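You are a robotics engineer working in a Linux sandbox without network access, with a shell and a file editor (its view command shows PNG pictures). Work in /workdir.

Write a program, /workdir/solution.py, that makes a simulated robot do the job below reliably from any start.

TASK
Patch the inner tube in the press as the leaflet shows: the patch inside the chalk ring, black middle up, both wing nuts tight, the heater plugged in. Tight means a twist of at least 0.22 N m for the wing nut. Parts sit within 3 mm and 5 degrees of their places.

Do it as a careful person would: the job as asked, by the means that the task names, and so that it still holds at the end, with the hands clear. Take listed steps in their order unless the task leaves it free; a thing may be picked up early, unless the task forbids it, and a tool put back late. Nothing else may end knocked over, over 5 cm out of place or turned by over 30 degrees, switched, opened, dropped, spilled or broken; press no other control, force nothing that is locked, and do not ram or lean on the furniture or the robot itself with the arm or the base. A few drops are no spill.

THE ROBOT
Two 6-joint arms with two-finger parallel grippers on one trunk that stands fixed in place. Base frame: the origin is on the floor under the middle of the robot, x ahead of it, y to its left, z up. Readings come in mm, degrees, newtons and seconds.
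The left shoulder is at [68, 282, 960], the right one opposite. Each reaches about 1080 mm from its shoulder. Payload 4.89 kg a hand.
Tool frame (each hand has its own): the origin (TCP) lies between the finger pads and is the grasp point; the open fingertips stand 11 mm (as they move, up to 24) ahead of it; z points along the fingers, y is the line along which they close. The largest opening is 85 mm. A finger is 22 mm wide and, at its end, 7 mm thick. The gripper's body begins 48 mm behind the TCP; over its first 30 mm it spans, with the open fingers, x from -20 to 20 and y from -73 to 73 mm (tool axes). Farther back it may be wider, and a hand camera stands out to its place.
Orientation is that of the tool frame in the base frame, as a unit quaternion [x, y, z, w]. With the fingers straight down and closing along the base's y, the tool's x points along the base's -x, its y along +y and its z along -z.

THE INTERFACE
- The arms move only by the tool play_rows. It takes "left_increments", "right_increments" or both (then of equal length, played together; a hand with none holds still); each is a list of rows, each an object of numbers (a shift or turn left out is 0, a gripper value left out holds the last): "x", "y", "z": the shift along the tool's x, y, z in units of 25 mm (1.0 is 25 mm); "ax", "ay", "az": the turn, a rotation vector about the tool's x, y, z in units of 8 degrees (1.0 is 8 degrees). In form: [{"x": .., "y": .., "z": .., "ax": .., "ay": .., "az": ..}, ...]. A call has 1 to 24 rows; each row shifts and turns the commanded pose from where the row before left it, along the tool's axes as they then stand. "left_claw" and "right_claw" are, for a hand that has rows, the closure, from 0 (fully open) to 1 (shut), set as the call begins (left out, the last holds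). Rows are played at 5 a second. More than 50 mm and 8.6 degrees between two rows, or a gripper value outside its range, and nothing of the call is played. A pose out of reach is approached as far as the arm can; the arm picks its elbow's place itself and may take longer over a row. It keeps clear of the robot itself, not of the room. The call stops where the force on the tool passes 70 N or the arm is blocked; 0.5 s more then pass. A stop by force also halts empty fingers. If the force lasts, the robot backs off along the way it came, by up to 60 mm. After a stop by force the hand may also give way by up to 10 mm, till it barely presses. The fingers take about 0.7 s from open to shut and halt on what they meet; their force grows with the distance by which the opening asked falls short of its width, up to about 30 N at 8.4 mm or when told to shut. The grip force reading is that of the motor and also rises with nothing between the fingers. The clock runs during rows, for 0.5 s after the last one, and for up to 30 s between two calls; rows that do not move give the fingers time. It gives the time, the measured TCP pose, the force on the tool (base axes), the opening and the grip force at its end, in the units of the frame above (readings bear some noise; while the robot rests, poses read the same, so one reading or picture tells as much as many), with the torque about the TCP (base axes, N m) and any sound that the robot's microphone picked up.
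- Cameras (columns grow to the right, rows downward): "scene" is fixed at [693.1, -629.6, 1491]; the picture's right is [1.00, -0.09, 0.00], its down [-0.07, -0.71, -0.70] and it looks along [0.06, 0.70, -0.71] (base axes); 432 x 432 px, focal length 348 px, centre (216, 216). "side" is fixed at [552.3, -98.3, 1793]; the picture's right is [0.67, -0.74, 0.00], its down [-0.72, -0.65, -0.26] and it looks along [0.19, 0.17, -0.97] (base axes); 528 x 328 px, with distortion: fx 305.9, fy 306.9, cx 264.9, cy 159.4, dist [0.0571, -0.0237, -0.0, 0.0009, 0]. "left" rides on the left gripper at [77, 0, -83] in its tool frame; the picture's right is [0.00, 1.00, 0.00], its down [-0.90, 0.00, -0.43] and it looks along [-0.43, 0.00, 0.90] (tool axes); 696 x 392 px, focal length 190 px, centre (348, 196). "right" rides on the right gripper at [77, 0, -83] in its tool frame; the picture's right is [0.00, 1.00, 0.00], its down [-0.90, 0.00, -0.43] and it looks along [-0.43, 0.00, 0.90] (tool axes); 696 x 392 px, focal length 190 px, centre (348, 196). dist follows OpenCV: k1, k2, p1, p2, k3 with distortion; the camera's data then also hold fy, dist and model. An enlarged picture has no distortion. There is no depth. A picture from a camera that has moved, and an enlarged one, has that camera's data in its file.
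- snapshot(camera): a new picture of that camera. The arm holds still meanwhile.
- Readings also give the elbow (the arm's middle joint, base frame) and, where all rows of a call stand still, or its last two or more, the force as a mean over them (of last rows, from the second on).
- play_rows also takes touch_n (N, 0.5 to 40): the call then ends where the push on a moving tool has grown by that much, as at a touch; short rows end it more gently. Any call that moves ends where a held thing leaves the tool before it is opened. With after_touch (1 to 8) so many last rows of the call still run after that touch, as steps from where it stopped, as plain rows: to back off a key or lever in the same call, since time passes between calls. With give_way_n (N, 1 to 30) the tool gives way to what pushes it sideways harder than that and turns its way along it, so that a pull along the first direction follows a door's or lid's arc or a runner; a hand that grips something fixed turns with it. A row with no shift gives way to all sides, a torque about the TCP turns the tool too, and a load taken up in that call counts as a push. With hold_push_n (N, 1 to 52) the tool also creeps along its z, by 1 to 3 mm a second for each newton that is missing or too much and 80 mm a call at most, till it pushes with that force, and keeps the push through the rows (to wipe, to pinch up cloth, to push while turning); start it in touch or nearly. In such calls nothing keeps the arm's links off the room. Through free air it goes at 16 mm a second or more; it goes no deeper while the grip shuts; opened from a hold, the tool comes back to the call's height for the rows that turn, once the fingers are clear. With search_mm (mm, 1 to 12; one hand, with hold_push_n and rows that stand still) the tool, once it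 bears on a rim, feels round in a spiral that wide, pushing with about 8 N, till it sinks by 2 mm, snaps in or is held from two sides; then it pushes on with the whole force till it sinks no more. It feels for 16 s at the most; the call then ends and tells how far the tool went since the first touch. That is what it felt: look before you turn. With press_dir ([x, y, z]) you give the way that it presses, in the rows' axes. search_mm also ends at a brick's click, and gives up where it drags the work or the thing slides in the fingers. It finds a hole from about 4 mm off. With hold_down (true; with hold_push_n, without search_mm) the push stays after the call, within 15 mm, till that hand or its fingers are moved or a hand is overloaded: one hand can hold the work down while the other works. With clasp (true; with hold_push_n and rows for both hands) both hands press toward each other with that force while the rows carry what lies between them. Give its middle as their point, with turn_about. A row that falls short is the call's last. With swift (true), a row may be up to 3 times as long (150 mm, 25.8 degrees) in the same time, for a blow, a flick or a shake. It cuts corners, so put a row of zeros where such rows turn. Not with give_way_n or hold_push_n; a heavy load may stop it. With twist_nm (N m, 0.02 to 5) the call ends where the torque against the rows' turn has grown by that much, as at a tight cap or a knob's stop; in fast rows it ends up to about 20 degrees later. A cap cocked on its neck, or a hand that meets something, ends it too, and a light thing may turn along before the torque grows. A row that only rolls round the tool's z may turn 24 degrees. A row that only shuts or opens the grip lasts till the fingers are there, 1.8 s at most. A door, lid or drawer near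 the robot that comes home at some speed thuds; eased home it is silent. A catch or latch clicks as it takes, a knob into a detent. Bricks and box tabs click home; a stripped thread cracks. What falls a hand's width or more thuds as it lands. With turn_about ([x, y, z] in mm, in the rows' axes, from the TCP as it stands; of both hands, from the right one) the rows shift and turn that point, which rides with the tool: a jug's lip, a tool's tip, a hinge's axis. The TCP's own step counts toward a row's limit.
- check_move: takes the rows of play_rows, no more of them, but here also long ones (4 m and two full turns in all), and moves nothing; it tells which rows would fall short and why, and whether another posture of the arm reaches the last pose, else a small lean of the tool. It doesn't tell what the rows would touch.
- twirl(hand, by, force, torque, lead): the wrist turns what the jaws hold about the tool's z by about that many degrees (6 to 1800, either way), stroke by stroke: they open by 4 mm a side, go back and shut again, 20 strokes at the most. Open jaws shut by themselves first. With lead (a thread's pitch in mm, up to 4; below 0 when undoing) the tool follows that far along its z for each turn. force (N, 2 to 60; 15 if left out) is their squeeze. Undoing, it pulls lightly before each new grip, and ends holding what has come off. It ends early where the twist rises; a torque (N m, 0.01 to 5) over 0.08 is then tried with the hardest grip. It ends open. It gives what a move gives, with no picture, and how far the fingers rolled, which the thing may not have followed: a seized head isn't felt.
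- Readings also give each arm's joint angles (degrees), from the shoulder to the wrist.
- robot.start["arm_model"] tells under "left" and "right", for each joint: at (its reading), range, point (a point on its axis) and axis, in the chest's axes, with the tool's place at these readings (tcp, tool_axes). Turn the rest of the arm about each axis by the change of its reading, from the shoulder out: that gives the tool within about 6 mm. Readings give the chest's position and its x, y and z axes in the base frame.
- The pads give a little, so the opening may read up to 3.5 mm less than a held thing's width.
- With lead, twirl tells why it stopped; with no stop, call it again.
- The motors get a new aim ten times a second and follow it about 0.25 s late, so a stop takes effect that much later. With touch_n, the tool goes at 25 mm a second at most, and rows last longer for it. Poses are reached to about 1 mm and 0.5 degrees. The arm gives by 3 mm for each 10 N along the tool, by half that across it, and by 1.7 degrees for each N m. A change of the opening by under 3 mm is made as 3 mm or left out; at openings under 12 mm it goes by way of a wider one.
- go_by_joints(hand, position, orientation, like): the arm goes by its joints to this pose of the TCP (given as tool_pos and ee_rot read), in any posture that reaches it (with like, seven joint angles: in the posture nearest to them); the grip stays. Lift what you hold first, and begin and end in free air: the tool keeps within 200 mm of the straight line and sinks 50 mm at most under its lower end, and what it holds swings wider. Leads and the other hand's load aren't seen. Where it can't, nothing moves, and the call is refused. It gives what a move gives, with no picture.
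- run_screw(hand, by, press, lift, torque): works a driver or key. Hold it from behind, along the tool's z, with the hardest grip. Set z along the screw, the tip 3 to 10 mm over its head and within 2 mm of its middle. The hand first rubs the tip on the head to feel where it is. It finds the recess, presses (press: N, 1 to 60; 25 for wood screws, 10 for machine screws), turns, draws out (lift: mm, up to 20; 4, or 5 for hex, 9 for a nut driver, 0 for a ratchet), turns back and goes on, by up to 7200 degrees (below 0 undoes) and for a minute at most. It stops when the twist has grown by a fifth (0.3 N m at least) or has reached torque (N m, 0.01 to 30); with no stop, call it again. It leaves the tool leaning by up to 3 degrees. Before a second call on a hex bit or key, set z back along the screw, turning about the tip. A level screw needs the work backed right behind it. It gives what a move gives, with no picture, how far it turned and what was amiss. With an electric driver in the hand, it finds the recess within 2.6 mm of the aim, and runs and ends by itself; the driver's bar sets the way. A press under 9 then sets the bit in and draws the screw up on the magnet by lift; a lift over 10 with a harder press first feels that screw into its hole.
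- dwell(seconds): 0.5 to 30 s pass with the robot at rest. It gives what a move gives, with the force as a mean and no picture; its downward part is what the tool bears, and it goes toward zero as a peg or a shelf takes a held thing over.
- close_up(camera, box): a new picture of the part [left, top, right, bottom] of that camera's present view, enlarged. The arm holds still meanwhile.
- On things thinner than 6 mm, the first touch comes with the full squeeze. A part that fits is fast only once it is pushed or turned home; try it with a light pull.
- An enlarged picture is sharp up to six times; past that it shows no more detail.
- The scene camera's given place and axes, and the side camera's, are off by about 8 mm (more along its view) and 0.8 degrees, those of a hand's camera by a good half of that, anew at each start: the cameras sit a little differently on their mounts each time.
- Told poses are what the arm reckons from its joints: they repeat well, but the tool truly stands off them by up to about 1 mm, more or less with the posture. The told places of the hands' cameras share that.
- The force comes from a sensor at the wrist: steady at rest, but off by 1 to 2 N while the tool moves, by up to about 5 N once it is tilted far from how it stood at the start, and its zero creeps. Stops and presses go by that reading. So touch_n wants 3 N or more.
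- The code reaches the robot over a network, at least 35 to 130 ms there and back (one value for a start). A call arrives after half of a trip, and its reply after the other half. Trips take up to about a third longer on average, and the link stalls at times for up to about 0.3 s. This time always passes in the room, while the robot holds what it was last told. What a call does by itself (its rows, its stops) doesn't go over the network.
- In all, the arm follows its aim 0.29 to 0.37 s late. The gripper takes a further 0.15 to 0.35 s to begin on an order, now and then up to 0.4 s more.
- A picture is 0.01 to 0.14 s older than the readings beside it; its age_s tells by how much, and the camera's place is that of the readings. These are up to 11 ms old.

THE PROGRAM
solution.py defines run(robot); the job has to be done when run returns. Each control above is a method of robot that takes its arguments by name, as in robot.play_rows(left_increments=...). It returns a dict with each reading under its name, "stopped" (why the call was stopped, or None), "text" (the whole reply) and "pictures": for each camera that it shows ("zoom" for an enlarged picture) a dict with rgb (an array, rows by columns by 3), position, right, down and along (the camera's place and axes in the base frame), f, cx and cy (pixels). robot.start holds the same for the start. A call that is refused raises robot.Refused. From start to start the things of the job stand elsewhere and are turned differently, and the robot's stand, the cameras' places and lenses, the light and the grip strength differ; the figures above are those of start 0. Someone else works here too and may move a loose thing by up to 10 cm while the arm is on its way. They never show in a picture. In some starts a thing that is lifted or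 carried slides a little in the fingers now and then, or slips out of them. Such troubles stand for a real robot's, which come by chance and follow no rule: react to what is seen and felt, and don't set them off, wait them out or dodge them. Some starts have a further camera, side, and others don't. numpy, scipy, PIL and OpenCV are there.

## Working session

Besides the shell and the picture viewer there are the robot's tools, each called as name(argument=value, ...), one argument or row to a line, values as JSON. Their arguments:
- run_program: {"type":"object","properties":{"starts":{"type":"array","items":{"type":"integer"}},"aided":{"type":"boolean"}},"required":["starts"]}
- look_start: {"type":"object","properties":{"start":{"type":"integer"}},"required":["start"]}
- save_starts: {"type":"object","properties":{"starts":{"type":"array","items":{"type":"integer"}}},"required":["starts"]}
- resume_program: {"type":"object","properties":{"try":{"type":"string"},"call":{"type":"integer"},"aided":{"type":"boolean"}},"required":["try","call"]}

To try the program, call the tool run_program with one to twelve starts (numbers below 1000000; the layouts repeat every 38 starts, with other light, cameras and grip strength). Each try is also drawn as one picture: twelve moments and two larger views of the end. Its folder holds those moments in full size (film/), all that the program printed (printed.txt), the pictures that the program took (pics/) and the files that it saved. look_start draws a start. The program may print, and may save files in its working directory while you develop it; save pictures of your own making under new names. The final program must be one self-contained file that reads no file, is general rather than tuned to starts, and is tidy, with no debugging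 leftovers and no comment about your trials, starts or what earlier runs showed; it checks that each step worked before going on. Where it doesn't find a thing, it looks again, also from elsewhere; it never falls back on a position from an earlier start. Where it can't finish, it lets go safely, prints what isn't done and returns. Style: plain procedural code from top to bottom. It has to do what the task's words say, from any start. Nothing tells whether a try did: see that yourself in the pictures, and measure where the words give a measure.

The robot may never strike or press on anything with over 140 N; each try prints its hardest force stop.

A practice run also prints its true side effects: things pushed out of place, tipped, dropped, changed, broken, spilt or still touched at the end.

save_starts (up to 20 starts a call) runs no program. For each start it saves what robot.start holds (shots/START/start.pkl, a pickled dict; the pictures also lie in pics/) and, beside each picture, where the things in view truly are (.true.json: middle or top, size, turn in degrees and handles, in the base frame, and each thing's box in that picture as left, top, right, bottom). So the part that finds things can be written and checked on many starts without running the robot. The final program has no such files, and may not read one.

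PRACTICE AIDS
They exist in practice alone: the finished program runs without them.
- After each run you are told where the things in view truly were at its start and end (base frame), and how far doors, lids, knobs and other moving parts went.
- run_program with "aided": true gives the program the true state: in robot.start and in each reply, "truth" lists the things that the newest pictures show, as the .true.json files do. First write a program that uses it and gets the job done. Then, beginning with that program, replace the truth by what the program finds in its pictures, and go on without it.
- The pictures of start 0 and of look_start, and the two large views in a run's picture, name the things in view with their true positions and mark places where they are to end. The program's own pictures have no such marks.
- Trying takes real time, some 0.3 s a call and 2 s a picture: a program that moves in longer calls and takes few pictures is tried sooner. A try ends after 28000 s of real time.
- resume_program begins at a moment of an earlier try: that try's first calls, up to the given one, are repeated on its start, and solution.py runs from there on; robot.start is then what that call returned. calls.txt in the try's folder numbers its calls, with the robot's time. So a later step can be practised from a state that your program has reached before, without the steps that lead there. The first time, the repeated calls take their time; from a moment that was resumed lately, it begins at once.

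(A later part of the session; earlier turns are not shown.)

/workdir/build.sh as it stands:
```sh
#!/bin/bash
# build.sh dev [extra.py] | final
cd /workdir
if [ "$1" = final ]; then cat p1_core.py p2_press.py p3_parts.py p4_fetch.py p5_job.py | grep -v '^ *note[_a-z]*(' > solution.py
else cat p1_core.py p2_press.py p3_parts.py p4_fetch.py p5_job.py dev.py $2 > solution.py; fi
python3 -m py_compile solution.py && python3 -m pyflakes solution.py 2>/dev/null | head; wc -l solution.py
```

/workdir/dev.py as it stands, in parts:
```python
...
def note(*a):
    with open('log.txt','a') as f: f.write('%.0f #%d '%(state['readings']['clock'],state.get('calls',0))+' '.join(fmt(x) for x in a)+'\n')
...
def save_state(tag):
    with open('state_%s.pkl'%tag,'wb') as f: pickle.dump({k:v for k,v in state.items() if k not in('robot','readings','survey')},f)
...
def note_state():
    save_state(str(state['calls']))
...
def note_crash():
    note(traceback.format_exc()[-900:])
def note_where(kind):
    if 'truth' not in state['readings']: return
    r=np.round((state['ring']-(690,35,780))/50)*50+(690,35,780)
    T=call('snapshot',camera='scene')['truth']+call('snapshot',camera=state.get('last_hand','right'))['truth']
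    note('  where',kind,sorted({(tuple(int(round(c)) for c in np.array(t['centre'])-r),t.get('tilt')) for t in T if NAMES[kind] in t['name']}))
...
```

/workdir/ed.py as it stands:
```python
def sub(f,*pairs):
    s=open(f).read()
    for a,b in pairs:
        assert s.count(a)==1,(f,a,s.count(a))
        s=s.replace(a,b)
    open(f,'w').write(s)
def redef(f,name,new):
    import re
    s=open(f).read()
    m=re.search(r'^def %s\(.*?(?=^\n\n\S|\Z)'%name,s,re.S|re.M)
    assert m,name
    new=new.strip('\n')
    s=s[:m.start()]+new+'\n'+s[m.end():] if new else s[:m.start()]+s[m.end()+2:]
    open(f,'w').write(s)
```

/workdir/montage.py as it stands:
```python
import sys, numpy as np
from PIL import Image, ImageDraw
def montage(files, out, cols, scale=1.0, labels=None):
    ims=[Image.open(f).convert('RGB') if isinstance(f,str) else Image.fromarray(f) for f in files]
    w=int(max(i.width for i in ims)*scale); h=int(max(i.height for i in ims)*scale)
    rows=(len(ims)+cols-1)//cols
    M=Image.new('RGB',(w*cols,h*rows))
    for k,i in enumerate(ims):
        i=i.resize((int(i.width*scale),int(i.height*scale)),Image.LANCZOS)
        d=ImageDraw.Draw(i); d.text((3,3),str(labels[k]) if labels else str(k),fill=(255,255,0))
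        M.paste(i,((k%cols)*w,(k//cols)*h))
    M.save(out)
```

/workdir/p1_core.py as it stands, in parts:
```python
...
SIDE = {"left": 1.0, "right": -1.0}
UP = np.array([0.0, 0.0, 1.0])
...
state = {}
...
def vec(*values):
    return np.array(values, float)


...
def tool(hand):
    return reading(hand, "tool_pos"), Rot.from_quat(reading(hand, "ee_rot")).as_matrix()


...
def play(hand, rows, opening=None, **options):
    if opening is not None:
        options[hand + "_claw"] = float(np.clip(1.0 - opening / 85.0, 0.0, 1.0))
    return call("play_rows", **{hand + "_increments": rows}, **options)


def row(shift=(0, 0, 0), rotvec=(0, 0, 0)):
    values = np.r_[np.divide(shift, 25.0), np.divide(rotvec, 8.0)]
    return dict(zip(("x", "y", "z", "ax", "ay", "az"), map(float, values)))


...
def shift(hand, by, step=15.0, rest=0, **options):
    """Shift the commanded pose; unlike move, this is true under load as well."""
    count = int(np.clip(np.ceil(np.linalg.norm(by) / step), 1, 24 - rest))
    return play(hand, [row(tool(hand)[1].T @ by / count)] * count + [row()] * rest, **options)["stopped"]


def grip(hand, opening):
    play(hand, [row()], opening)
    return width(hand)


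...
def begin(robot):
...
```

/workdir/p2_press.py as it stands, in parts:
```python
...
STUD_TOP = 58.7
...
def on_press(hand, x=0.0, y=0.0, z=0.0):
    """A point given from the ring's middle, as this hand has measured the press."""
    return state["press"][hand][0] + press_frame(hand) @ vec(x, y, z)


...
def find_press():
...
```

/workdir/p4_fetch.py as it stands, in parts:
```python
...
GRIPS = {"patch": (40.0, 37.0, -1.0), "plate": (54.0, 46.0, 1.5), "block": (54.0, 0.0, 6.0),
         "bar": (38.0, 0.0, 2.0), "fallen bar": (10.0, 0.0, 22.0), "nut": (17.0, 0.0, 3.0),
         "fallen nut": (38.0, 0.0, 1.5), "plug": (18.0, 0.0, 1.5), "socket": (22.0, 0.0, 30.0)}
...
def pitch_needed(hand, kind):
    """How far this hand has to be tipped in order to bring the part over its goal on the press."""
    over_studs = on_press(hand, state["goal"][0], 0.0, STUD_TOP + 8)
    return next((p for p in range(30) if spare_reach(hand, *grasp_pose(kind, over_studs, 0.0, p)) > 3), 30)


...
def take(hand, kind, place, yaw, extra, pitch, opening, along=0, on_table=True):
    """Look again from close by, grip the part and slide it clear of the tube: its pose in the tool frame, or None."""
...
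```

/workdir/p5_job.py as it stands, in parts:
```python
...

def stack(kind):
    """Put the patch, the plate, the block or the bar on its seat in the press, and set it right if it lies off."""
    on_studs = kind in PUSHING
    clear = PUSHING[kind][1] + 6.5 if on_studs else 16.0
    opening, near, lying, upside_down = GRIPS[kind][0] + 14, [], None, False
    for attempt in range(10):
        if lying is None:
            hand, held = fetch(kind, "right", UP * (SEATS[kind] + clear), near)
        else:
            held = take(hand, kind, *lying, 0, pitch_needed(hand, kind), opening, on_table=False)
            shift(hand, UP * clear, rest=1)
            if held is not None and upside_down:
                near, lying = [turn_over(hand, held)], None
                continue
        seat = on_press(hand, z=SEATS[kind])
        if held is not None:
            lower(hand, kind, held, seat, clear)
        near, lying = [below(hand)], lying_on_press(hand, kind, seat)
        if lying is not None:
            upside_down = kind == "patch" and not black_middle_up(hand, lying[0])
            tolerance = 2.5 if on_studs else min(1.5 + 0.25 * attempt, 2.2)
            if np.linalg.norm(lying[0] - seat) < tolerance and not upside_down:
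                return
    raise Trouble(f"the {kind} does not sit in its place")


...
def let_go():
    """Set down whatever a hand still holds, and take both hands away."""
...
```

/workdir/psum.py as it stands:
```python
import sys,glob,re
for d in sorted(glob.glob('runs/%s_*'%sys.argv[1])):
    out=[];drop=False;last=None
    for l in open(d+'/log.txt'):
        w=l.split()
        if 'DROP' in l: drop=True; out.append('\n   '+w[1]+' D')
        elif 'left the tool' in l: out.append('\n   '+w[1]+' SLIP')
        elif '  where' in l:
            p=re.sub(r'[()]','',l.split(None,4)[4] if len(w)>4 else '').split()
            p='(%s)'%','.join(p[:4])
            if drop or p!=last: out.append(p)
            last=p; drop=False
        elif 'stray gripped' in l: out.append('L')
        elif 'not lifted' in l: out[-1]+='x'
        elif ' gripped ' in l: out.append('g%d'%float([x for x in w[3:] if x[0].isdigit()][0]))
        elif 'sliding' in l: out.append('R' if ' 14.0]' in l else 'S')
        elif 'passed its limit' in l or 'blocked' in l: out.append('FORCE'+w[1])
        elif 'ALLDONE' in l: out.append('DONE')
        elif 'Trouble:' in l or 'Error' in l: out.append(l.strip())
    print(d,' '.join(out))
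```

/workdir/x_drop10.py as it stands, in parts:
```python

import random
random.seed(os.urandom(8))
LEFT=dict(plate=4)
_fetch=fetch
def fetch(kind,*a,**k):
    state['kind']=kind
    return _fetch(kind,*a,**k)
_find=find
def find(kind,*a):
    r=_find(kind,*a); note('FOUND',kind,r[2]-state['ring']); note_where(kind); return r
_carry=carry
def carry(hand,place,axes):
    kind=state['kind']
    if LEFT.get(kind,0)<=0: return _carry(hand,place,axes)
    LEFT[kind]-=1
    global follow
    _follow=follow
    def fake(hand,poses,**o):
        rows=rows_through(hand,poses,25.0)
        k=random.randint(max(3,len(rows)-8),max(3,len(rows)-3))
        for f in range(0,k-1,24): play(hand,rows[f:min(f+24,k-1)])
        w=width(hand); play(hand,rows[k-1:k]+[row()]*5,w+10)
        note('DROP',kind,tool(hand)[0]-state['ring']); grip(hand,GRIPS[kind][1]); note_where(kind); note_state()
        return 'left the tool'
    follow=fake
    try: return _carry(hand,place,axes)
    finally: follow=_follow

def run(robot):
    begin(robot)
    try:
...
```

```bash
cd /workdir; ls runs/135_start261/pics | grep png | tr '\n' ' '; sed -n 34,100p runs/135_start261/calls.txt | tr '\n' ';'; python3 - <<'E'
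import glob
from montage import montage
f=sorted(glob.glob('/workdir/runs/135_start261/pics/*_zoom.png'))[14:26]
montage(f,'m1.png',3,0.6,[x[-12:-9] for x in f])
E
```

```text
000_left.png 000_right.png 000_scene.png 000_side.png 002_zoom.png 004_zoom.png 008_zoom.png 011_zoom.png 013_zoom.png 016_zoom.png 018_zoom.png 022_zoom.png 025_zoom.png 027_zoom.png 030_zoom.png 032_zoom.png 036_zoom.png 040_zoom.png 044_zoom.png 047_zoom.png 058_zoom.png 059_zoom.png 061_zoom.png 071_zoom.png 076_zoom.png 077_zoom.png 079_zoom.png 091_zoom.png 096_zoom.png 097_zoom.png 099_zoom.png 114_zoom.png 115_zoom.png 118_zoom.png 133_zoom.png 134_zoom.png 136_zoom.png 151_zoom.png 152_zoom.png 154_zoom.png 171_zoom.png 172_zoom.png 174_zoom.png 188_zoom.png 189_zoom.png 191_zoom.png 200_zoom.png 205_zoom.png 206_zoom.png 208_zoom.png 222_zoom.png 223_zoom.png 34 67.4 s play_rows;35 67.5 s close_up;36 71.6 s play_rows;37 71.7 s close_up;38 72.8 s play_rows;39 73.7 s play_rows;40 74.6 s play_rows;41 76.9 s play_rows;42 78.2 s play_rows;43 81.5 s play_rows;44 82.8 s play_rows;45 84.5 s play_rows;46 84.7 s close_up;47 84.9 s close_up;48 87.3 s play_rows;49 87.4 s close_up;50 88.4 s play_rows;51 89.3 s play_rows;52 90.2 s play_rows;53 91.2 s play_rows;54 93.3 s play_rows;55 94.6 s play_rows;56 95.6 s play_rows;57 95.7 s close_up;58 97.3 s play_rows;59 99.1 s play_rows;60 101.2 s play_rows;61 101.3 s close_up;62 101.6 s close_up;63 103.8 s play_rows;64 103.8 s close_up;65 104.9 s play_rows;66 105.8 s play_rows;67 106.7 s play_rows;68 107.6 s play_rows;69 110.0 s play_rows;70 111.1 s play_rows;71 112.3 s play_rows;72 113.6 s play_rows;73 114.6 s play_rows;74 114.7 s close_up;75 116.4 s play_rows;76 118.1 s play_rows;77 120.2 s play_rows;78 120.3 s close_up;79 120.6 s close_up;80 122.8 s play_rows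;81 122.9 s close_up;82 124.1 s play_rows;83 125.0 s play_rows;84 125.9 s play_rows;85 126.9 s play_rows;86 129.3 s play_rows;87 130.6 s play_rows;88 132.4 s play_rows;89 133.5 s play_rows;90 134.8 s play_rows;91 135.7 s play_rows;92 137.4 s play_rows;93 139.4 s play_rows;94 139.5 s close_up;95 139.8 s close_up;96 142.0 s play_rows;97 142.1 s close_up;98 143.1 s play_rows;99 144.0 s play_rows;100 144.9 s play_rows;
```

View /workdir/m1.png

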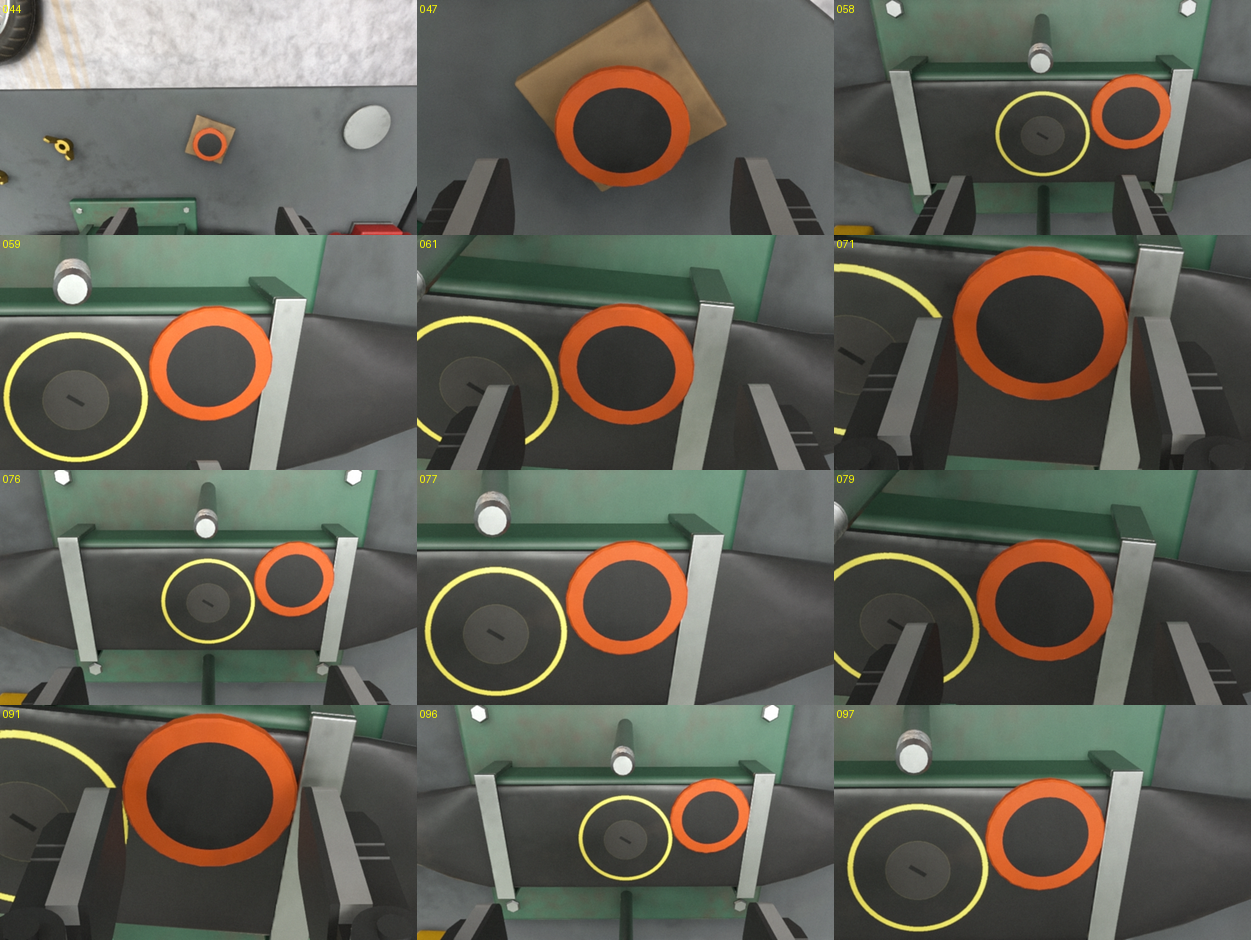

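```bash
cd /workdir && python3 - <<'E'
from ed import *
sub('p5_job.py',
("""    opening, near, lying, upside_down = GRIPS[kind][0] + 14, [], None, False
    for attempt in range(10):
""","""    near, lying, upside_down = [], None, False
    for attempt in range(12):
"""),
("""            held = take(hand, kind, *lying, 0, pitch_needed(hand, kind), opening, on_table=False)
            shift(hand, UP * clear, rest=1)
""","""            held = take_again(hand, kind, *lying, clear, attempt)
"""),
("""def stack(kind):
""",'''def take_again(hand, kind, place, yaw, clear, attempt):
    """Lift a part that lies off its seat; by a strap, which may hold a finger up, the patch is tried crosswise too."""
    crosswise = kind == "patch" and abs((place - on_press(hand))[1]) > 27 and attempt % 2 == 1
    held = take(hand, kind, place, yaw, -90 * SIDE[hand] * crosswise, pitch_needed(hand, kind), GRIPS[kind][0] + 14,
                on_table=False)
    shift(hand, UP * (STUD_TOP + 8 if crosswise else clear), rest=1)
    return held


def stack(kind):
'''))
open('x_drop11.py','w').write('''
import random
random.seed(os.urandom(8))
_find=find
def find(kind,*a):
    r=_find(kind,*a); note('FOUND',kind,r[2]-state['ring']); note_where(kind); return r
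_lying=lying_on_press
def lying_on_press(hand,kind,seat):
    r=_lying(hand,kind,seat); note_where(kind); state['h']=hand; return r
def run(robot):
    global fetch
    begin(robot); real=fetch
    try:
        find_press()
        stack('patch'); note('ALLDONE')
        for k in range(4):
            def once(kind,*a):
                global fetch
                fetch=real; hand=state['h']
                held=take_again(hand,'patch',on_press(hand),0.0,16.0,0)
                shift(hand,vec(0,random.choice((-1,1))*random.uniform(25,85),0))
                shift(hand,vec(random.uniform(-27,3),0,0),rest=1)
                grip(hand,50); note('DROP',kind,tool(hand)[0]-state['ring']); note_state()
                return hand,None
            fetch=once
            stack('patch'); note('ALLDONE')
    except Exception: note_crash()
    let_go()
    save_state('end')
''')
E
./build.sh dev x_drop11.py
```

```text
1782 solution.py
```

run_program(
  starts=[261,246,249,232,233,238,243,257,247,253],
  aided=true,
)

```text
start 261: the program ran to its end; ended at 396 s after 297 calls; force stops 0; side effects: none; picture: runs/136_start261/film.png
truly, at the start (base frame, mm): rubber patch middle [680.0, 95.0, 761.0], turned -110.0 degrees; round mould plate middle [666.0, 286.0, 744.0], turned -178.0 degrees; heater block middle [840.0, 343.0, 762.0], turned -1.0 degrees; clamp bar middle [740.0, -321.0, 745.0], turned 160.0 degrees; wing nut middle [685.0, -89.0, 750.0], turned -141.0 degrees; wing nut middle [728.0, -192.0, 750.0], turned 84.0 degrees; heater plug middle [940.0, -154.0, 749.0], turned 87.0 degrees; patch rest middle [680.0, 95.0, 750.0], turned -110.0 degrees; blue lead middle [729.0, 511.0, 743.0]; blue plug middle [826.0, 488.0, 746.0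], turned -90.0 degrees
truly, at the end (base frame, mm): rubber patch middle [840.0, -16.0, 781.0], turned -113.0 degrees; round mould plate middle [666.0, 286.0, 744.0], turned -178.0 degrees; heater block middle [840.0, 343.0, 762.0], turned -1.0 degrees; clamp bar middle [740.0, -321.0, 745.0], turned 160.0 degrees; wing nut middle [685.0, -89.0, 750.0], turned -141.0 degrees; wing nut middle [728.0, -192.0, 750.0], turned 84.0 degrees; heater plug middle [940.0, -154.0, 749.0], turned 87.0 degrees; blue lead middle [729.0, 511.0, 743.0]; orange lead middle [729.0, 609.0, 743.0]

start 246: the program ran to its end; ended at 288 s after 249 calls; force stops 0; side effects: none; picture: runs/136_start246/film.png
truly, at the start (base frame, mm): rubber patch middle [785.0, -13.0, 761.0], turned -111.0 degrees; round mould plate middle [911.0, 73.0, 744.0], turned 43.0 degrees; heater block middle [808.0, 182.0, 762.0], turned -93.0 degrees; clamp bar middle [952.0, -469.0, 745.0], turned -101.0 degrees; wing nut middle [748.0, -307.0, 750.0], turned 177.0 degrees; wing nut middle [745.0, -181.0, 750.0], turned -97.0 degrees; heater plug middle [1005.0, -309.0, 749.0], turned 87.0 degrees
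truly, at the end (base frame, mm): rubber patch middle [889.0, -164.0, 781.0], turned -62.0 degrees; round mould plate middle [911.0, 73.0, 744.0], turned 43.0 degrees; heater block middle [808.0, 182.0, 762.0], turned -93.0 degrees; clamp bar middle [952.0, -469.0, 745.0], turned -101.0 degrees; wing nut middle [748.0, -307.0, 750.0], turned 177.0 degrees; wing nut middle [745.0, -181.0, 750.0], turned -97.0 degrees; heater plug middle [1005.0, -309.0, 749.0], turned 87.0 degrees

start 249: the program ran to its end; ended at 306 s after 260 calls; force stops 0; side effects: none; picture: runs/136_start249/film.png
truly, at the start (base frame, mm): rubber patch middle [685.0, 132.0, 761.0], turned -73.0 degrees; round mould plate middle [735.0, 271.0, 744.0], turned -43.0 degrees; heater block middle [656.0, 404.0, 762.0], turned 24.0 degrees; clamp bar middle [793.0, -265.0, 745.0], turned 85.0 degrees; wing nut middle [707.0, -3.0, 750.0], turned -170.0 degrees; wing nut middle [691.0, -149.0, 750.0], turned -92.0 degrees; heater plug middle [999.0, -81.0, 749.0], turned 86.0 degrees; blue lead middle [729.0, 561.0, 743.0]; blue plug middle [826.0, 538.0, 746.0], turned -90.0 degrees; orange lead middle [729.0, 659.0, 743.0]; blue plug middle [826.0, 584.0, 746.0], turned -90.0 degrees; orange plug middle [826.0, 636.0, 746.0], turned -90.0 degrees
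truly, at the end (base frame, mm): rubber patch middle [841.0, 35.0, 781.0], turned -120.0 degrees; round mould plate middle [735.0, 271.0, 744.0], turned -43.0 degrees; heater block middle [656.0, 404.0, 762.0], turned 24.0 degrees; clamp bar middle [793.0, -265.0, 745.0], turned 85.0 degrees; wing nut middle [707.0, -3.0, 750.0], turned -170.0 degrees; wing nut middle [691.0, -149.0, 750.0], turned -92.0 degrees; heater plug middle [999.0, -81.0, 749.0], turned 86.0 degrees; blue lead middle [729.0, 561.0, 743.0]

start 232: the program ran to its end; ended at 277 s after 226 calls; force stops 0; side effects: none; picture: runs/136_start232/film.png
truly, at the start (base frame, mm): rubber patch middle [540.0, 226.0, 761.0], turned -110.0 degrees; round mould plate middle [695.0, 287.0, 744.0], turned -24.0 degrees; heater block middle [658.0, 412.0, 762.0], turned 66.0 degrees; clamp bar middle [577.0, -214.0, 745.0], turned 62.0 degrees; wing nut middle [562.0, 43.0, 750.0], turned 95.0 degrees; wing nut middle [505.0, 40.0, 750.0], turned 95.0 degrees; heater plug middle [777.0, -107.0, 749.0], turned 85.0 degrees; blue plug middle [676.0, 538.0, 746.0], turned -90.0 degrees; blue lead middle [579.0, 561.0, 743.0]; blue plug middle [676.0, 584.0, 746.0], turned -90.0 degrees; orange plug middle [676.0, 636.0, 746.0], turned -90.0 degrees; orange lead middle [579.0, 659.0, 743.0]; orange plug middle [676.0, 682.0, 746.0], turned -90.0 degrees; patch rest middle [540.0, 226.0, 750.0], turned -110.0 degrees; heater lead middle [864.0, -103.0, 744.0]
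truly, at the end (base frame, mm): rubber patch middle [690.0, 34.0, 781.0], turned -58.0 degrees; round mould plate middle [695.0, 287.0, 744.0], turned -24.0 degrees; heater block middle [658.0, 412.0, 762.0], turned 66.0 degrees; clamp bar middle [577.0, -214.0, 745.0], turned 62.0 degrees; wing nut middle [562.0, 43.0, 750.0], turned 95.0 degrees; wing nut middle [505.0, 40.0, 750.0], turned 95.0 degrees; heater plug middle [777.0, -107.0, 749.0], turned 85.0 degrees; blue lead middle [579.0, 561.0, 743.0]; blue plug middle [676.0, 538.0, 746.0], turned -90.0 degrees; patch rest middle [540.0, 226.0, 750.0], turned -110.0 degrees; orange lead middle [579.0, 659.0, 743.0]; blue plug middle [676.0, 584.0, 746.0], turned -90.0 degrees; orange plug middle [676.0, 636.0, 746.0], turned -90.0 degrees

start 233: the program ran to its end; ended at 264 s after 234 calls; force stops 0; side effects: none; picture: runs/136_start233/film.png
truly, at the start (base frame, mm): rubber patch middle [605.0, -70.0, 761.0], turned -121.0 degrees; round mould plate middle [637.0, -12.0, 744.0], turned -83.0 degrees; heater block middle [673.0, 134.0, 762.0], turned -120.0 degrees; clamp bar middle [643.0, -425.0, 745.0], turned 42.0 degrees; wing nut middle [589.0, -143.0, 750.0], turned 162.0 degrees; wing nut middle [543.0, -236.0, 750.0], turned 112.0 degrees; heater plug middle [891.0, -308.0, 749.0], turned 93.0 degrees; blue lead middle [629.0, 361.0, 743.0]; blue plug middle [726.0, 338.0, 746.0], turned -90.0 degrees; patch rest middle [605.0, -70.0, 750.0], turned -121.0 degrees; blue plug middle [726.0, 384.0, 746.0], turned -90.0 degrees; orange plug middle [726.0, 436.0, 746.0], turned -90.0 degrees; orange lead middle [629.0, 459.0, 743.0]; orange plug middle [726.0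, 482.0, 746.0], turned -90.0 degrees
truly, at the end (base frame, mm): rubber patch middle [741.0, -166.0, 781.0], turned -77.0 degrees; round mould plate middle [637.0, -12.0, 744.0], turned -83.0 degrees; heater block middle [673.0, 134.0, 762.0], turned -120.0 degrees; clamp bar middle [643.0, -425.0, 745.0], turned 42.0 degrees; wing nut middle [589.0, -143.0, 750.0], turned 162.0 degrees; wing nut middle [543.0, -236.0, 750.0], turned 112.0 degrees; heater plug middle [891.0, -308.0, 749.0], turned 93.0 degrees; orange lead middle [629.0, 459.0, 743.0]; blue lead middle [629.0, 361.0, 743.0]; orange plug middle [726.0, 436.0, 746.0], turned -90.0 degrees; orange plug middle [726.0, 482.0, 746.0], turned -90.0 degrees; blue plug middle [726.0, 384.0, 746.0], turned -90.0 degrees; purple plug middle [726.0, 534.0, 746.0], turned -90.0 degrees; blue plug middle [726.0, 338.0, 746.0], turned -90.0 degrees

start 238: the program ran to its end; ended at 334 s after 273 calls; force stops 0; side effects: none; picture: runs/136_start238/film.png
truly, at the start (base frame, mm): rubber patch middle [675.0, 52.0, 761.0], turned -99.0 degrees; round mould plate middle [696.0, 260.0, 744.0], turned 14.0 degrees; heater block middle [696.0, 367.0, 762.0], turned 68.0 degrees; clamp bar middle [779.0, -171.0, 745.0], turned 51.0 degrees; wing nut middle [745.0, 171.0, 750.0], turned -79.0 degrees; wing nut middle [761.0, -66.0, 750.0], turned -168.0 degrees; heater plug middle [967.0, -79.0, 749.0], turned 88.0 degrees; blue lead middle [729.0, 561.0, 743.0]; patch rest middle [675.0, 52.0, 750.0], turned -99.0 degrees; blue plug middle [826.0, 538.0, 746.0], turned -90.0 degrees
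truly, at the end (base frame, mm): rubber patch middle [840.0, 35.0, 781.0], turned -106.0 degrees; round mould plate middle [696.0, 260.0, 744.0], turned 14.0 degrees; heater block middle [696.0, 367.0, 762.0], turned 68.0 degrees; clamp bar middle [779.0, -171.0, 745.0], turned 51.0 degrees; wing nut middle [745.0, 171.0, 750.0], turned -79.0 degrees; wing nut middle [761.0, -66.0, 750.0], turned -168.0 degrees; heater plug middle [967.0, -79.0, 749.0], turned 88.0 degrees; blue lead middle [729.0, 561.0, 743.0]

start 243: the program ran to its end; ended at 327 s after 272 calls; force stops 0; side effects: none; picture: runs/136_start243/film.png
truly, at the start (base frame, mm): rubber patch middle [677.0, 23.0, 761.0], turned -68.0 degrees; round mould plate middle [686.0, 110.0, 744.0], turned -91.0 degrees; heater block middle [696.0, 246.0, 762.0], turned -3.0 degrees; clamp bar middle [715.0, -394.0, 745.0], turned -70.0 degrees; wing nut middle [624.0, -145.0, 750.0], turned 112.0 degrees; wing nut middle [641.0, -81.0, 750.0], turned 138.0 degrees; heater plug middle [909.0, -248.0, 749.0], turned 88.0 degrees; blue lead middle [679.0, 411.0, 743.0]; blue plug middle [776.0, 388.0, 746.0], turned -90.0 degrees; patch rest middle [677.0, 23.0, 750.0], turned -68.0 degrees; blue plug middle [776.0, 434.0, 746.0], turned -90.0 degrees; orange lead middle [679.0, 509.0, 743.0]; orange plug middle [776.0, 486.0, 746.0], turned -90.0 degrees
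truly, at the end (base frame, mm): rubber patch middle [789.0, -114.0, 781.0], turned -115.0 degrees; round mould plate middle [686.0, 110.0, 744.0], turned -91.0 degrees; heater block middle [696.0, 246.0, 762.0], turned -3.0 degrees; clamp bar middle [715.0, -394.0, 745.0], turned -70.0 degrees; wing nut middle [624.0, -145.0, 750.0], turned 112.0 degrees; wing nut middle [641.0, -81.0, 750.0], turned 138.0 degrees; heater plug middle [909.0, -248.0, 749.0], turned 88.0 degrees; blue lead middle [679.0, 411.0, 743.0]; orange lead middle [679.0, 509.0, 743.0]; blue plug middle [776.0, 434.0, 746.0], turned -90.0 degrees; orange plug middle [776.0, 486.0, 746.0], turned -90.0 degrees

start 257: the program ran to its end; ended at 264 s after 215 calls; force stops 0; side effects: none; picture: runs/136_start257/film.png
truly, at the start (base frame, mm): rubber patch middle [726.0, 66.0, 761.0], turned -95.0 degrees; round mould plate middle [791.0, 162.0, 744.0], turned -158.0 degrees; heater block middle [806.0, 289.0, 762.0], turned -10.0 degrees; clamp bar middle [896.0, -359.0, 745.0], turned -176.0 degrees; wing nut middle [689.0, -408.0, 750.0], turned -135.0 degrees; wing nut middle [722.0, -52.0, 750.0], turned 125.0 degrees; heater plug middle [980.0, -188.0, 749.0], turned 82.0 degrees; patch rest middle [726.0, 66.0, 750.0], turned -95.0 degrees; blue lead middle [729.0, 461.0, 743.0]; blue plug middle [826.0, 438.0, 746.0], turned -90.0 degrees; blue plug middle [826.0, 484.0, 746.0], turned -90.0 degrees; orange lead middle [729.0, 559.0, 743.0]; orange plug middle [826.0, 536.0, 746.0], turned -90.0 degrees
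truly, at the end (base frame, mm): rubber patch middle [839.0, -65.0, 781.0], turned 51.0 degrees; round mould plate middle [791.0, 162.0, 744.0], turned -158.0 degrees; heater block middle [806.0, 289.0, 762.0], turned -10.0 degrees; clamp bar middle [896.0, -359.0, 745.0], turned -176.0 degrees; wing nut middle [689.0, -408.0, 750.0], turned -135.0 degrees; wing nut middle [722.0, -52.0, 750.0], turned 125.0 degrees; heater plug middle [980.0, -188.0, 749.0], turned 82.0 degrees; blue lead middle [729.0, 461.0, 743.0]; orange lead middle [729.0, 559.0, 743.0]

start 247: the program ran to its end; ended at 290 s after 252 calls; force stops 0; side effects: none; picture: runs/136_start247/film.png
truly, at the start (base frame, mm): rubber patch middle [696.0, 18.0, 761.0], turned -81.0 degrees; round mould plate middle [630.0, -128.0, 744.0], turned 136.0 degrees; heater block middle [720.0, 168.0, 762.0], turned 110.0 degrees; clamp bar middle [716.0, -457.0, 745.0], turned 84.0 degrees; wing nut middle [703.0, -345.0, 750.0], turned -30.0 degrees; wing nut middle [660.0, -285.0, 750.0], turned -54.0 degrees; heater plug middle [899.0, -240.0, 749.0], turned 96.0 degrees; blue lead middle [679.0, 361.0, 743.0]; patch rest middle [696.0, 18.0, 750.0], turned -81.0 degrees
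truly, at the end (base frame, mm): rubber patch middle [789.0, -165.0, 781.0], turned -17.0 degrees; round mould plate middle [630.0, -128.0, 744.0], turned 136.0 degrees; heater block middle [720.0, 168.0, 762.0], turned 110.0 degrees; clamp bar middle [716.0, -457.0, 745.0], turned 84.0 degrees; wing nut middle [703.0, -345.0, 750.0], turned -30.0 degrees; wing nut middle [660.0, -285.0, 750.0], turned -54.0 degrees; heater plug middle [899.0, -240.0, 749.0], turned 96.0 degrees; orange lead middle [679.0, 459.0, 743.0]; blue lead middle [679.0, 361.0, 743.0]; orange plug middle [776.0, 436.0, 746.0], turned -90.0 degrees; orange plug middle [776.0, 482.0, 746.0], turned -90.0 degrees

start 253: the program ran to its end; ended at 281 s after 234 calls; force stops 0; side effects: none; picture: runs/136_start253/film.png
truly, at the start (base frame, mm): rubber patch middle [565.0, 199.0, 761.0], turned -87.0 degrees; round mould plate middle [693.0, 258.0, 744.0], turned 62.0 degrees; heater block middle [667.0, 432.0, 762.0], turned -91.0 degrees; clamp bar middle [606.0, -113.0, 745.0], turned -7.0 degrees; wing nut middle [625.0, 41.0, 750.0], turned -90.0 degrees; wing nut middle [612.0, -273.0, 750.0], turned -16.0 degrees; heater plug middle [862.0, -117.0, 749.0], turned 93.0 degrees; patch rest middle [565.0, 199.0, 750.0], turned -87.0 degrees
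truly, at the end (base frame, mm): rubber patch middle [739.0, 35.0, 781.0], turned -44.0 degrees; round mould plate middle [693.0, 258.0, 744.0], turned 62.0 degrees; heater block middle [667.0, 432.0, 762.0], turned -91.0 degrees; clamp bar middle [606.0, -113.0, 745.0], turned -7.0 degrees; wing nut middle [625.0, 41.0, 750.0], turned -90.0 degrees; wing nut middle [612.0, -273.0, 750.0], turned -16.0 degrees; heater plug middle [862.0, -117.0, 749.0], turned 93.0 degrees; blue lead middle [629.0, 561.0, 743.0]; orange lead middle [629.0, 659.0, 743.0]; blue plug middle [726.0, 538.0, 746.0], turned -90.0 degrees; patch rest middle [565.0, 199.0, 750.0], turned -87.0 degrees; blue plug middle [726.0, 584.0, 746.0], turned -90.0 degrees
```

```bash
cd /workdir; python3 psum.py 136
```

```text
runs/136_start232 (-150,191,-19,0) g39 (0,0,1,0) DONE g39 
   #68 D (-17,-26,1,0) g40 (0,0,1,0) DONE g40 
   #112 D (-25,39,1,0) g40 (1,0,1,0) DONE g40 
   #156 D (-24,72,3,0) g39 (-1,-1,1,0) DONE g39 
   #198 D (-10,-48,3,3) g39 (0,-1,1,0) DONE
runs/136_start233 (-135,95,-19,0) g40 (0,-1,1,0) DONE g39 
   #71 D (-25,-80,3,0) g40 (-1,-1,1,0) DONE g40 
   #112 D (-13,59,3,5) g39 (0,-1,1,0) DONE g38 
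   #155 D (-1,-2,1,0) g40 (0,0,1,0) DONE g40 
   #199 D (-9,37,1,0) g40 
   #224 SLIP (1,-1,1,0) DONE
runs/136_start238 (-165,17,-19,0) g39 (0,-1,1,0) DONE g39 
   #71 D (-1,41,1,0) g38 (0,0,1,0) DONE g39 
   #114 D (0,43,1,0) g39 (-1,0,1,0) DONE g39 
   #158 D (-3,-30,1,0) g39 (0,0,1,0) DONE g38 
   #202 D (-4,38,1,0) g38 (3,39,1,0) g38 g39 (0,0,1,0) DONE
runs/136_start243 (-113,138,-19,0) g40 (0,0,1,0) DONE g40 
   #72 D (-10,66,3,0) g38 (-2,-1,1,0) g40 (1,0,1,0) DONE g40 
   #134 D (-16,74,4,0) g39 (-1,0,1,0) DONE g39 
   #175 D (-16,-84,4,1) g40 (-2,-1,1,0) g39 (0,-1,1,0) DONE g39 
   #239 D (-20,-80,4,0) g40 (-1,1,1,0) DONE
runs/136_start246 (-105,152,-19,0) g39 (1,0,1,0) DONE g39 
   #70 D (-7,-40,1,0) g39 (0,0,1,0) DONE g39 
   #112 D (-4,-36,1,0) g39 (0,0,1,0) DONE g40 
   #156 D (-9,59,3,5) g38 (-10,58,3,5) g38 (-1,1,1,0) DONE g39 
   #219 D (-7,85,4,2) g40 (-1,1,1,0) DONE
runs/136_start247 (-94,183,-19,0) g38 (0,0,1,0) DONE g38 
   #73 D (-9,36,1,0) g39 (1,0,1,0) DONE g39 
   #112 D (-22,30,1,0) g39 (0,0,1,0) DONE g39 
   #156 D (-9,-71,3,0) g40 (0,-1,1,0) DONE g40 
   #199 D (0,58,3,5) g38 (-2,58,3,5) g40 (-1,0,1,0) DONE
runs/136_start249 (-155,97,-19,0) g39 (1,0,1,0) DONE g39 
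   #74 D (-12,-80,4,1) g40 (-1,-1,1,0) DONE g39 
   #118 D (-10,-48,3,3) g39 (-1,-1,1,0) g40 (1,0,1,0) DONE g40 
   #183 D (2,-73,3,0) g39 (0,-1,1,0) DONE g39 
   #229 D (-20,41,1,0) g40 (1,0,1,0) DONE
runs/136_start253 (-175,164,-19,0) g39 (0,0,1,0) DONE g39 
   #70 D (-16,-49,3,3) g39 (0,0,1,0) DONE g38 
   #116 D (-22,31,1,0) g38 (1,0,1,0) DONE g38 
   #160 D (-22,-27,1,0) g39 (1,0,1,0) DONE g39 
   #201 D (-8,82,4,1) g39 (-1,0,1,0) DONE
runs/136_start257 (-114,131,-19,0) g40 (1,0,1,0) DONE g40 
   #70 D (-15,-42,1,0) g39 (0,0,1,0) DONE g37 
   #116 D (1,-1,1,0) DONE g37 
   #138 D (1,-1,1,0) g40 (1,0,1,0) DONE g40 
   #182 D (-16,77,4,0) g38 (-1,0,1,0) DONE
runs/136_start261 (-160,110,-19,0) g40 (0,0,1,0) DONE g39 
   #72 D (-13,-61,3,5) g39 (-1,0,1,0) DONE g39 
   #111 D (-6,28,1,0) g40 (0,0,1,0) DONE g39 
   #152 D (-8,-35,1,0) g40 (0,1,1,0) DONE g40 
   #196 D (-64,97,-30,154) L (-156,-3,-39,180) g39 () g39 (-37,0,42,127) (-155,-14,-39,0) g40 (0,-1,1,0) DONE
```

```bash
cd /workdir; python3 - <<'E'
import glob,re,numpy as np
rows=[]
for f in sorted(glob.glob('runs/*/log.txt')):
    n=int(f.split('/')[1][:3])
    if n<58: continue
    ring=None;kind=None;hover=None;t0=None
    for l in open(f):
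        w=l.replace('[',' ').replace(']',' ').split()
        if ' calibrate ' in l:
            v=re.findall(r'\[([^\]]*)\]',l)[0].split(); ring=np.array(list(map(float,v[6:9])))
        elif ' hover ' in l:
            kind=w[3]; hover=np.array(list(map(float,re.findall(r'\[([^\]]*)\]',l)[0].split())))
        elif ' gripped ' in l: t0=float(w[0])
        elif 'stopped' in l and 'left the tool' in l and ring is not None and hover is not None:
            p=np.array(list(map(float,re.findall(r'\[([^\]]*)\]',l)[0].split())))
            rows.append((kind,f.split('/')[1],(p-ring).round(),round(np.linalg.norm((p-hover)[:2])),round(p[2]-hover[2]),float(w[0])-t0))
for k in ('patch','plate','block','bar','nut','plug'):
    r=[x for x in rows if x[0]==k]
    print(k,len(r),' | '.join('%d,%d,%d d%d'%(*x[2],x[3]) for x in sorted(r,key=lambda x:np.hypot(*x[2][:2]))[:14]))
    print('   moved',sorted(x[3] for x in r))
E
cat > x_drop12.py <<'E'

import random
random.seed(os.urandom(8))
_find=find
def find(kind,*a):
    r=_find(kind,*a); note('FOUND',kind,r[2]-state['ring']); note_where(kind); return r
_lying=lying_on_press
def lying_on_press(hand,kind,seat):
    r=_lying(hand,kind,seat); note_where(kind); state['h']=hand; return r
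def run(robot):
    global fetch
    begin(robot); real=fetch
    try:
        find_press()
        stack('patch'); stack('plate'); note('ALLDONE'); note_where('patch')
        for k in range(4):
            def once(kind,*a):
                global fetch
                fetch=real; hand=state['h']
                held=take_again(hand,'plate',on_press(hand,z=3.0),0.0,16.0,0)
                gate=vec(-25,random.choice((-1,1))*80,0)
                shift(hand,gate,rest=1)
                r=row(tool(hand)[1].T@(-gate/4)); n=random.randint(0,2)
                if n: play(hand,[r]*n)
                play(hand,[row()]*random.randint(0,1)+[r]*(4-n)+[row()]*2,64)
                note('DROP',kind,tool(hand)[0]-state['ring']); note_state(); grip(hand,46)
                return hand,None
            fetch=once
            stack('plate'); note('ALLDONE'); note_where('patch')
    except Exception: note_crash()
    let_go()
    save_state('end')
E
./build.sh dev x_drop12.py
```

```text
1785 solution.pyTraceback (most recent call last):
  File "<stdin>", line 15, in <module>
IndexError: list index out of range
```

run_program(
  starts=[261,246,249,233,238,253],
  aided=true,
)

```text
start 261: the program ran to its end; ended at 308 s after 258 calls; force stops 0; side effects: none; picture: runs/137_start261/film.png
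truly, at the start (base frame, mm): rubber patch middle [680.0, 95.0, 761.0], turned -110.0 degrees; round mould plate middle [666.0, 286.0, 744.0], turned -178.0 degrees; heater block middle [840.0, 343.0, 762.0], turned -1.0 degrees; clamp bar middle [740.0, -321.0, 745.0], turned 160.0 degrees; wing nut middle [685.0, -89.0, 750.0], turned -141.0 degrees; wing nut middle [728.0, -192.0, 750.0], turned 84.0 degrees; heater plug middle [940.0, -154.0, 749.0], turned 87.0 degrees; patch rest middle [680.0, 95.0, 750.0], turned -110.0 degrees; blue lead middle [729.0, 511.0, 743.0]; blue plug middle [826.0, 488.0, 746.0], turned -90.0 degrees
truly, at the end (base frame, mm): rubber patch middle [840.0, -15.0, 781.0], turned -147.0 degrees; round mould plate middle [840.0, -15.0, 787.0], turned -173.0 degrees; heater block middle [840.0, 343.0, 762.0], turned -1.0 degrees; clamp bar middle [740.0, -321.0, 745.0], turned 160.0 degrees; wing nut middle [685.0, -89.0, 750.0], turned -141.0 degrees; wing nut middle [728.0, -192.0, 750.0], turned 84.0 degrees; heater plug middle [940.0, -154.0, 749.0], turned 87.0 degrees; blue lead middle [729.0, 511.0, 743.0]

start 246: the program ran to its end; ended at 453 s after 342 calls; force stops 0; side effects: none; picture: runs/137_start246/film.png
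truly, at the start (base frame, mm): rubber patch middle [785.0, -13.0, 761.0], turned -111.0 degrees; round mould plate middle [911.0, 73.0, 744.0], turned 43.0 degrees; heater block middle [808.0, 182.0, 762.0], turned -93.0 degrees; clamp bar middle [952.0, -469.0, 745.0], turned -101.0 degrees; wing nut middle [748.0, -307.0, 750.0], turned 177.0 degrees; wing nut middle [745.0, -181.0, 750.0], turned -97.0 degrees; heater plug middle [1005.0, -309.0, 749.0], turned 87.0 degrees
truly, at the end (base frame, mm): rubber patch middle [890.0, -165.0, 781.0], turned -132.0 degrees; round mould plate middle [892.0, -164.0, 787.0], turned 20.0 degrees; heater block middle [808.0, 182.0, 762.0], turned -93.0 degrees; clamp bar middle [952.0, -469.0, 745.0], turned -101.0 degrees; wing nut middle [748.0, -307.0, 750.0], turned 177.0 degrees; wing nut middle [745.0, -181.0, 750.0], turned -97.0 degrees; heater plug middle [1005.0, -309.0, 749.0], turned 87.0 degrees

start 249: the program ran to its end; ended at 399 s after 311 calls; force stops 0; side effects: none; picture: runs/137_start249/film.png
truly, at the start (base frame, mm): rubber patch middle [685.0, 132.0, 761.0], turned -73.0 degrees; round mould plate middle [735.0, 271.0, 744.0], turned -43.0 degrees; heater block middle [656.0, 404.0, 762.0], turned 24.0 degrees; clamp bar middle [793.0, -265.0, 745.0], turned 85.0 degrees; wing nut middle [707.0, -3.0, 750.0], turned -170.0 degrees; wing nut middle [691.0, -149.0, 750.0], turned -92.0 degrees; heater plug middle [999.0, -81.0, 749.0], turned 86.0 degrees; blue lead middle [729.0, 561.0, 743.0]; blue plug middle [826.0, 538.0, 746.0], turned -90.0 degrees; orange lead middle [729.0, 659.0, 743.0]; blue plug middle [826.0, 584.0, 746.0], turned -90.0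 degrees; orange plug middle [826.0, 636.0, 746.0], turned -90.0 degrees
truly, at the end (base frame, mm): rubber patch middle [840.0, 35.0, 781.0], turned -110.0 degrees; round mould plate middle [841.0, 35.0, 787.0], turned -84.0 degrees; heater block middle [656.0, 404.0, 762.0], turned 24.0 degrees; clamp bar middle [793.0, -265.0, 745.0], turned 85.0 degrees; wing nut middle [707.0, -3.0, 750.0], turned -170.0 degrees; wing nut middle [691.0, -149.0, 750.0], turned -92.0 degrees; heater plug middle [999.0, -81.0, 749.0], turned 86.0 degrees; blue lead middle [729.0, 561.0, 743.0]

start 233: the program ran to its end; ended at 278 s after 253 calls; force stops 0; side effects: none; picture: runs/137_start233/film.png
truly, at the start (base frame, mm): rubber patch middle [605.0, -70.0, 761.0], turned -121.0 degrees; round mould plate middle [637.0, -12.0, 744.0], turned -83.0 degrees; heater block middle [673.0, 134.0, 762.0], turned -120.0 degrees; clamp bar middle [643.0, -425.0, 745.0], turned 42.0 degrees; wing nut middle [589.0, -143.0, 750.0], turned 162.0 degrees; wing nut middle [543.0, -236.0, 750.0], turned 112.0 degrees; heater plug middle [891.0, -308.0, 749.0], turned 93.0 degrees; blue lead middle [629.0, 361.0, 743.0]; blue plug middle [726.0, 338.0, 746.0], turned -90.0 degrees; patch rest middle [605.0, -70.0, 750.0], turned -121.0 degrees; blue plug middle [726.0, 384.0, 746.0], turned -90.0 degrees; orange plug middle [726.0, 436.0, 746.0], turned -90.0 degrees; orange lead middle [629.0, 459.0, 743.0]; orange plug middle [726.0, 482.0, 746.0], turned -90.0 degrees
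truly, at the end (base frame, mm): rubber patch middle [740.0, -165.0, 781.0], turned -142.0 degrees; round mould plate middle [740.0, -165.0, 787.0], turned -124.0 degrees; heater block middle [673.0, 134.0, 762.0], turned -120.0 degrees; clamp bar middle [643.0, -425.0, 745.0], turned 42.0 degrees; wing nut middle [589.0, -143.0, 750.0], turned 162.0 degrees; wing nut middle [543.0, -236.0, 750.0], turned 112.0 degrees; heater plug middle [891.0, -308.0, 749.0], turned 93.0 degrees; orange lead middle [629.0, 459.0, 743.0]; blue lead middle [629.0, 361.0, 743.0]; orange plug middle [726.0, 436.0, 746.0], turned -90.0 degrees; orange plug middle [726.0, 482.0, 746.0], turned -90.0 degrees; blue plug middle [726.0, 384.0, 746.0], turned -90.0 degrees; purple plug middle [726.0, 534.0, 746.0], turned -90.0 degrees; blue plug middle [726.0, 338.0, 746.0], turned -90.0 degrees

start 238: the program ran to its end; ended at 332 s after 272 calls; force stops 0; side effects: none; picture: runs/137_start238/film.png
truly, at the start (base frame, mm): rubber patch middle [675.0, 52.0, 761.0], turned -99.0 degrees; round mould plate middle [696.0, 260.0, 744.0], turned 14.0 degrees; heater block middle [696.0, 367.0, 762.0], turned 68.0 degrees; clamp bar middle [779.0, -171.0, 745.0], turned 51.0 degrees; wing nut middle [745.0, 171.0, 750.0], turned -79.0 degrees; wing nut middle [761.0, -66.0, 750.0], turned -168.0 degrees; heater plug middle [967.0, -79.0, 749.0], turned 88.0 degrees; blue lead middle [729.0, 561.0, 743.0]; patch rest middle [675.0, 52.0, 750.0], turned -99.0 degrees; blue plug middle [826.0, 538.0, 746.0], turned -90.0 degrees
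truly, at the end (base frame, mm): rubber patch middle [840.0, 34.0, 781.0], turned -122.0 degrees; round mould plate middle [842.0, 35.0, 787.0], turned 9.0 degrees; heater block middle [696.0, 367.0, 762.0], turned 68.0 degrees; clamp bar middle [779.0, -171.0, 745.0], turned 51.0 degrees; wing nut middle [745.0, 171.0, 750.0], turned -79.0 degrees; wing nut middle [761.0, -66.0, 750.0], turned -168.0 degrees; heater plug middle [967.0, -79.0, 749.0], turned 88.0 degrees; blue lead middle [729.0, 561.0, 743.0]

start 253: the program ran to its end; ended at 351 s after 307 calls; force stops 0; side effects: none; picture: runs/137_start253/film.png
truly, at the start (base frame, mm): rubber patch middle [565.0, 199.0, 761.0], turned -87.0 degrees; round mould plate middle [693.0, 258.0, 744.0], turned 62.0 degrees; heater block middle [667.0, 432.0, 762.0], turned -91.0 degrees; clamp bar middle [606.0, -113.0, 745.0], turned -7.0 degrees; wing nut middle [625.0, 41.0, 750.0], turned -90.0 degrees; wing nut middle [612.0, -273.0, 750.0], turned -16.0 degrees; heater plug middle [862.0, -117.0, 749.0], turned 93.0 degrees; patch rest middle [565.0, 199.0, 750.0], turned -87.0 degrees
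truly, at the end (base frame, mm): rubber patch middle [741.0, 35.0, 781.0], turned -125.0 degrees; round mould plate middle [741.0, 35.0, 787.0], turned 44.0 degrees; heater block middle [667.0, 432.0, 762.0], turned -91.0 degrees; clamp bar middle [606.0, -113.0, 745.0], turned -7.0 degrees; wing nut middle [625.0, 41.0, 750.0], turned -90.0 degrees; wing nut middle [612.0, -273.0, 750.0], turned -16.0 degrees; heater plug middle [862.0, -117.0, 749.0], turned 93.0 degrees; blue lead middle [629.0, 561.0, 743.0]; orange lead middle [629.0, 659.0, 743.0]; patch rest middle [565.0, 199.0, 750.0], turned -87.0 degrees; blue plug middle [726.0, 538.0, 746.0], turned -90.0 degrees; blue plug middle [726.0, 584.0, 746.0], turned -90.0 degrees
```

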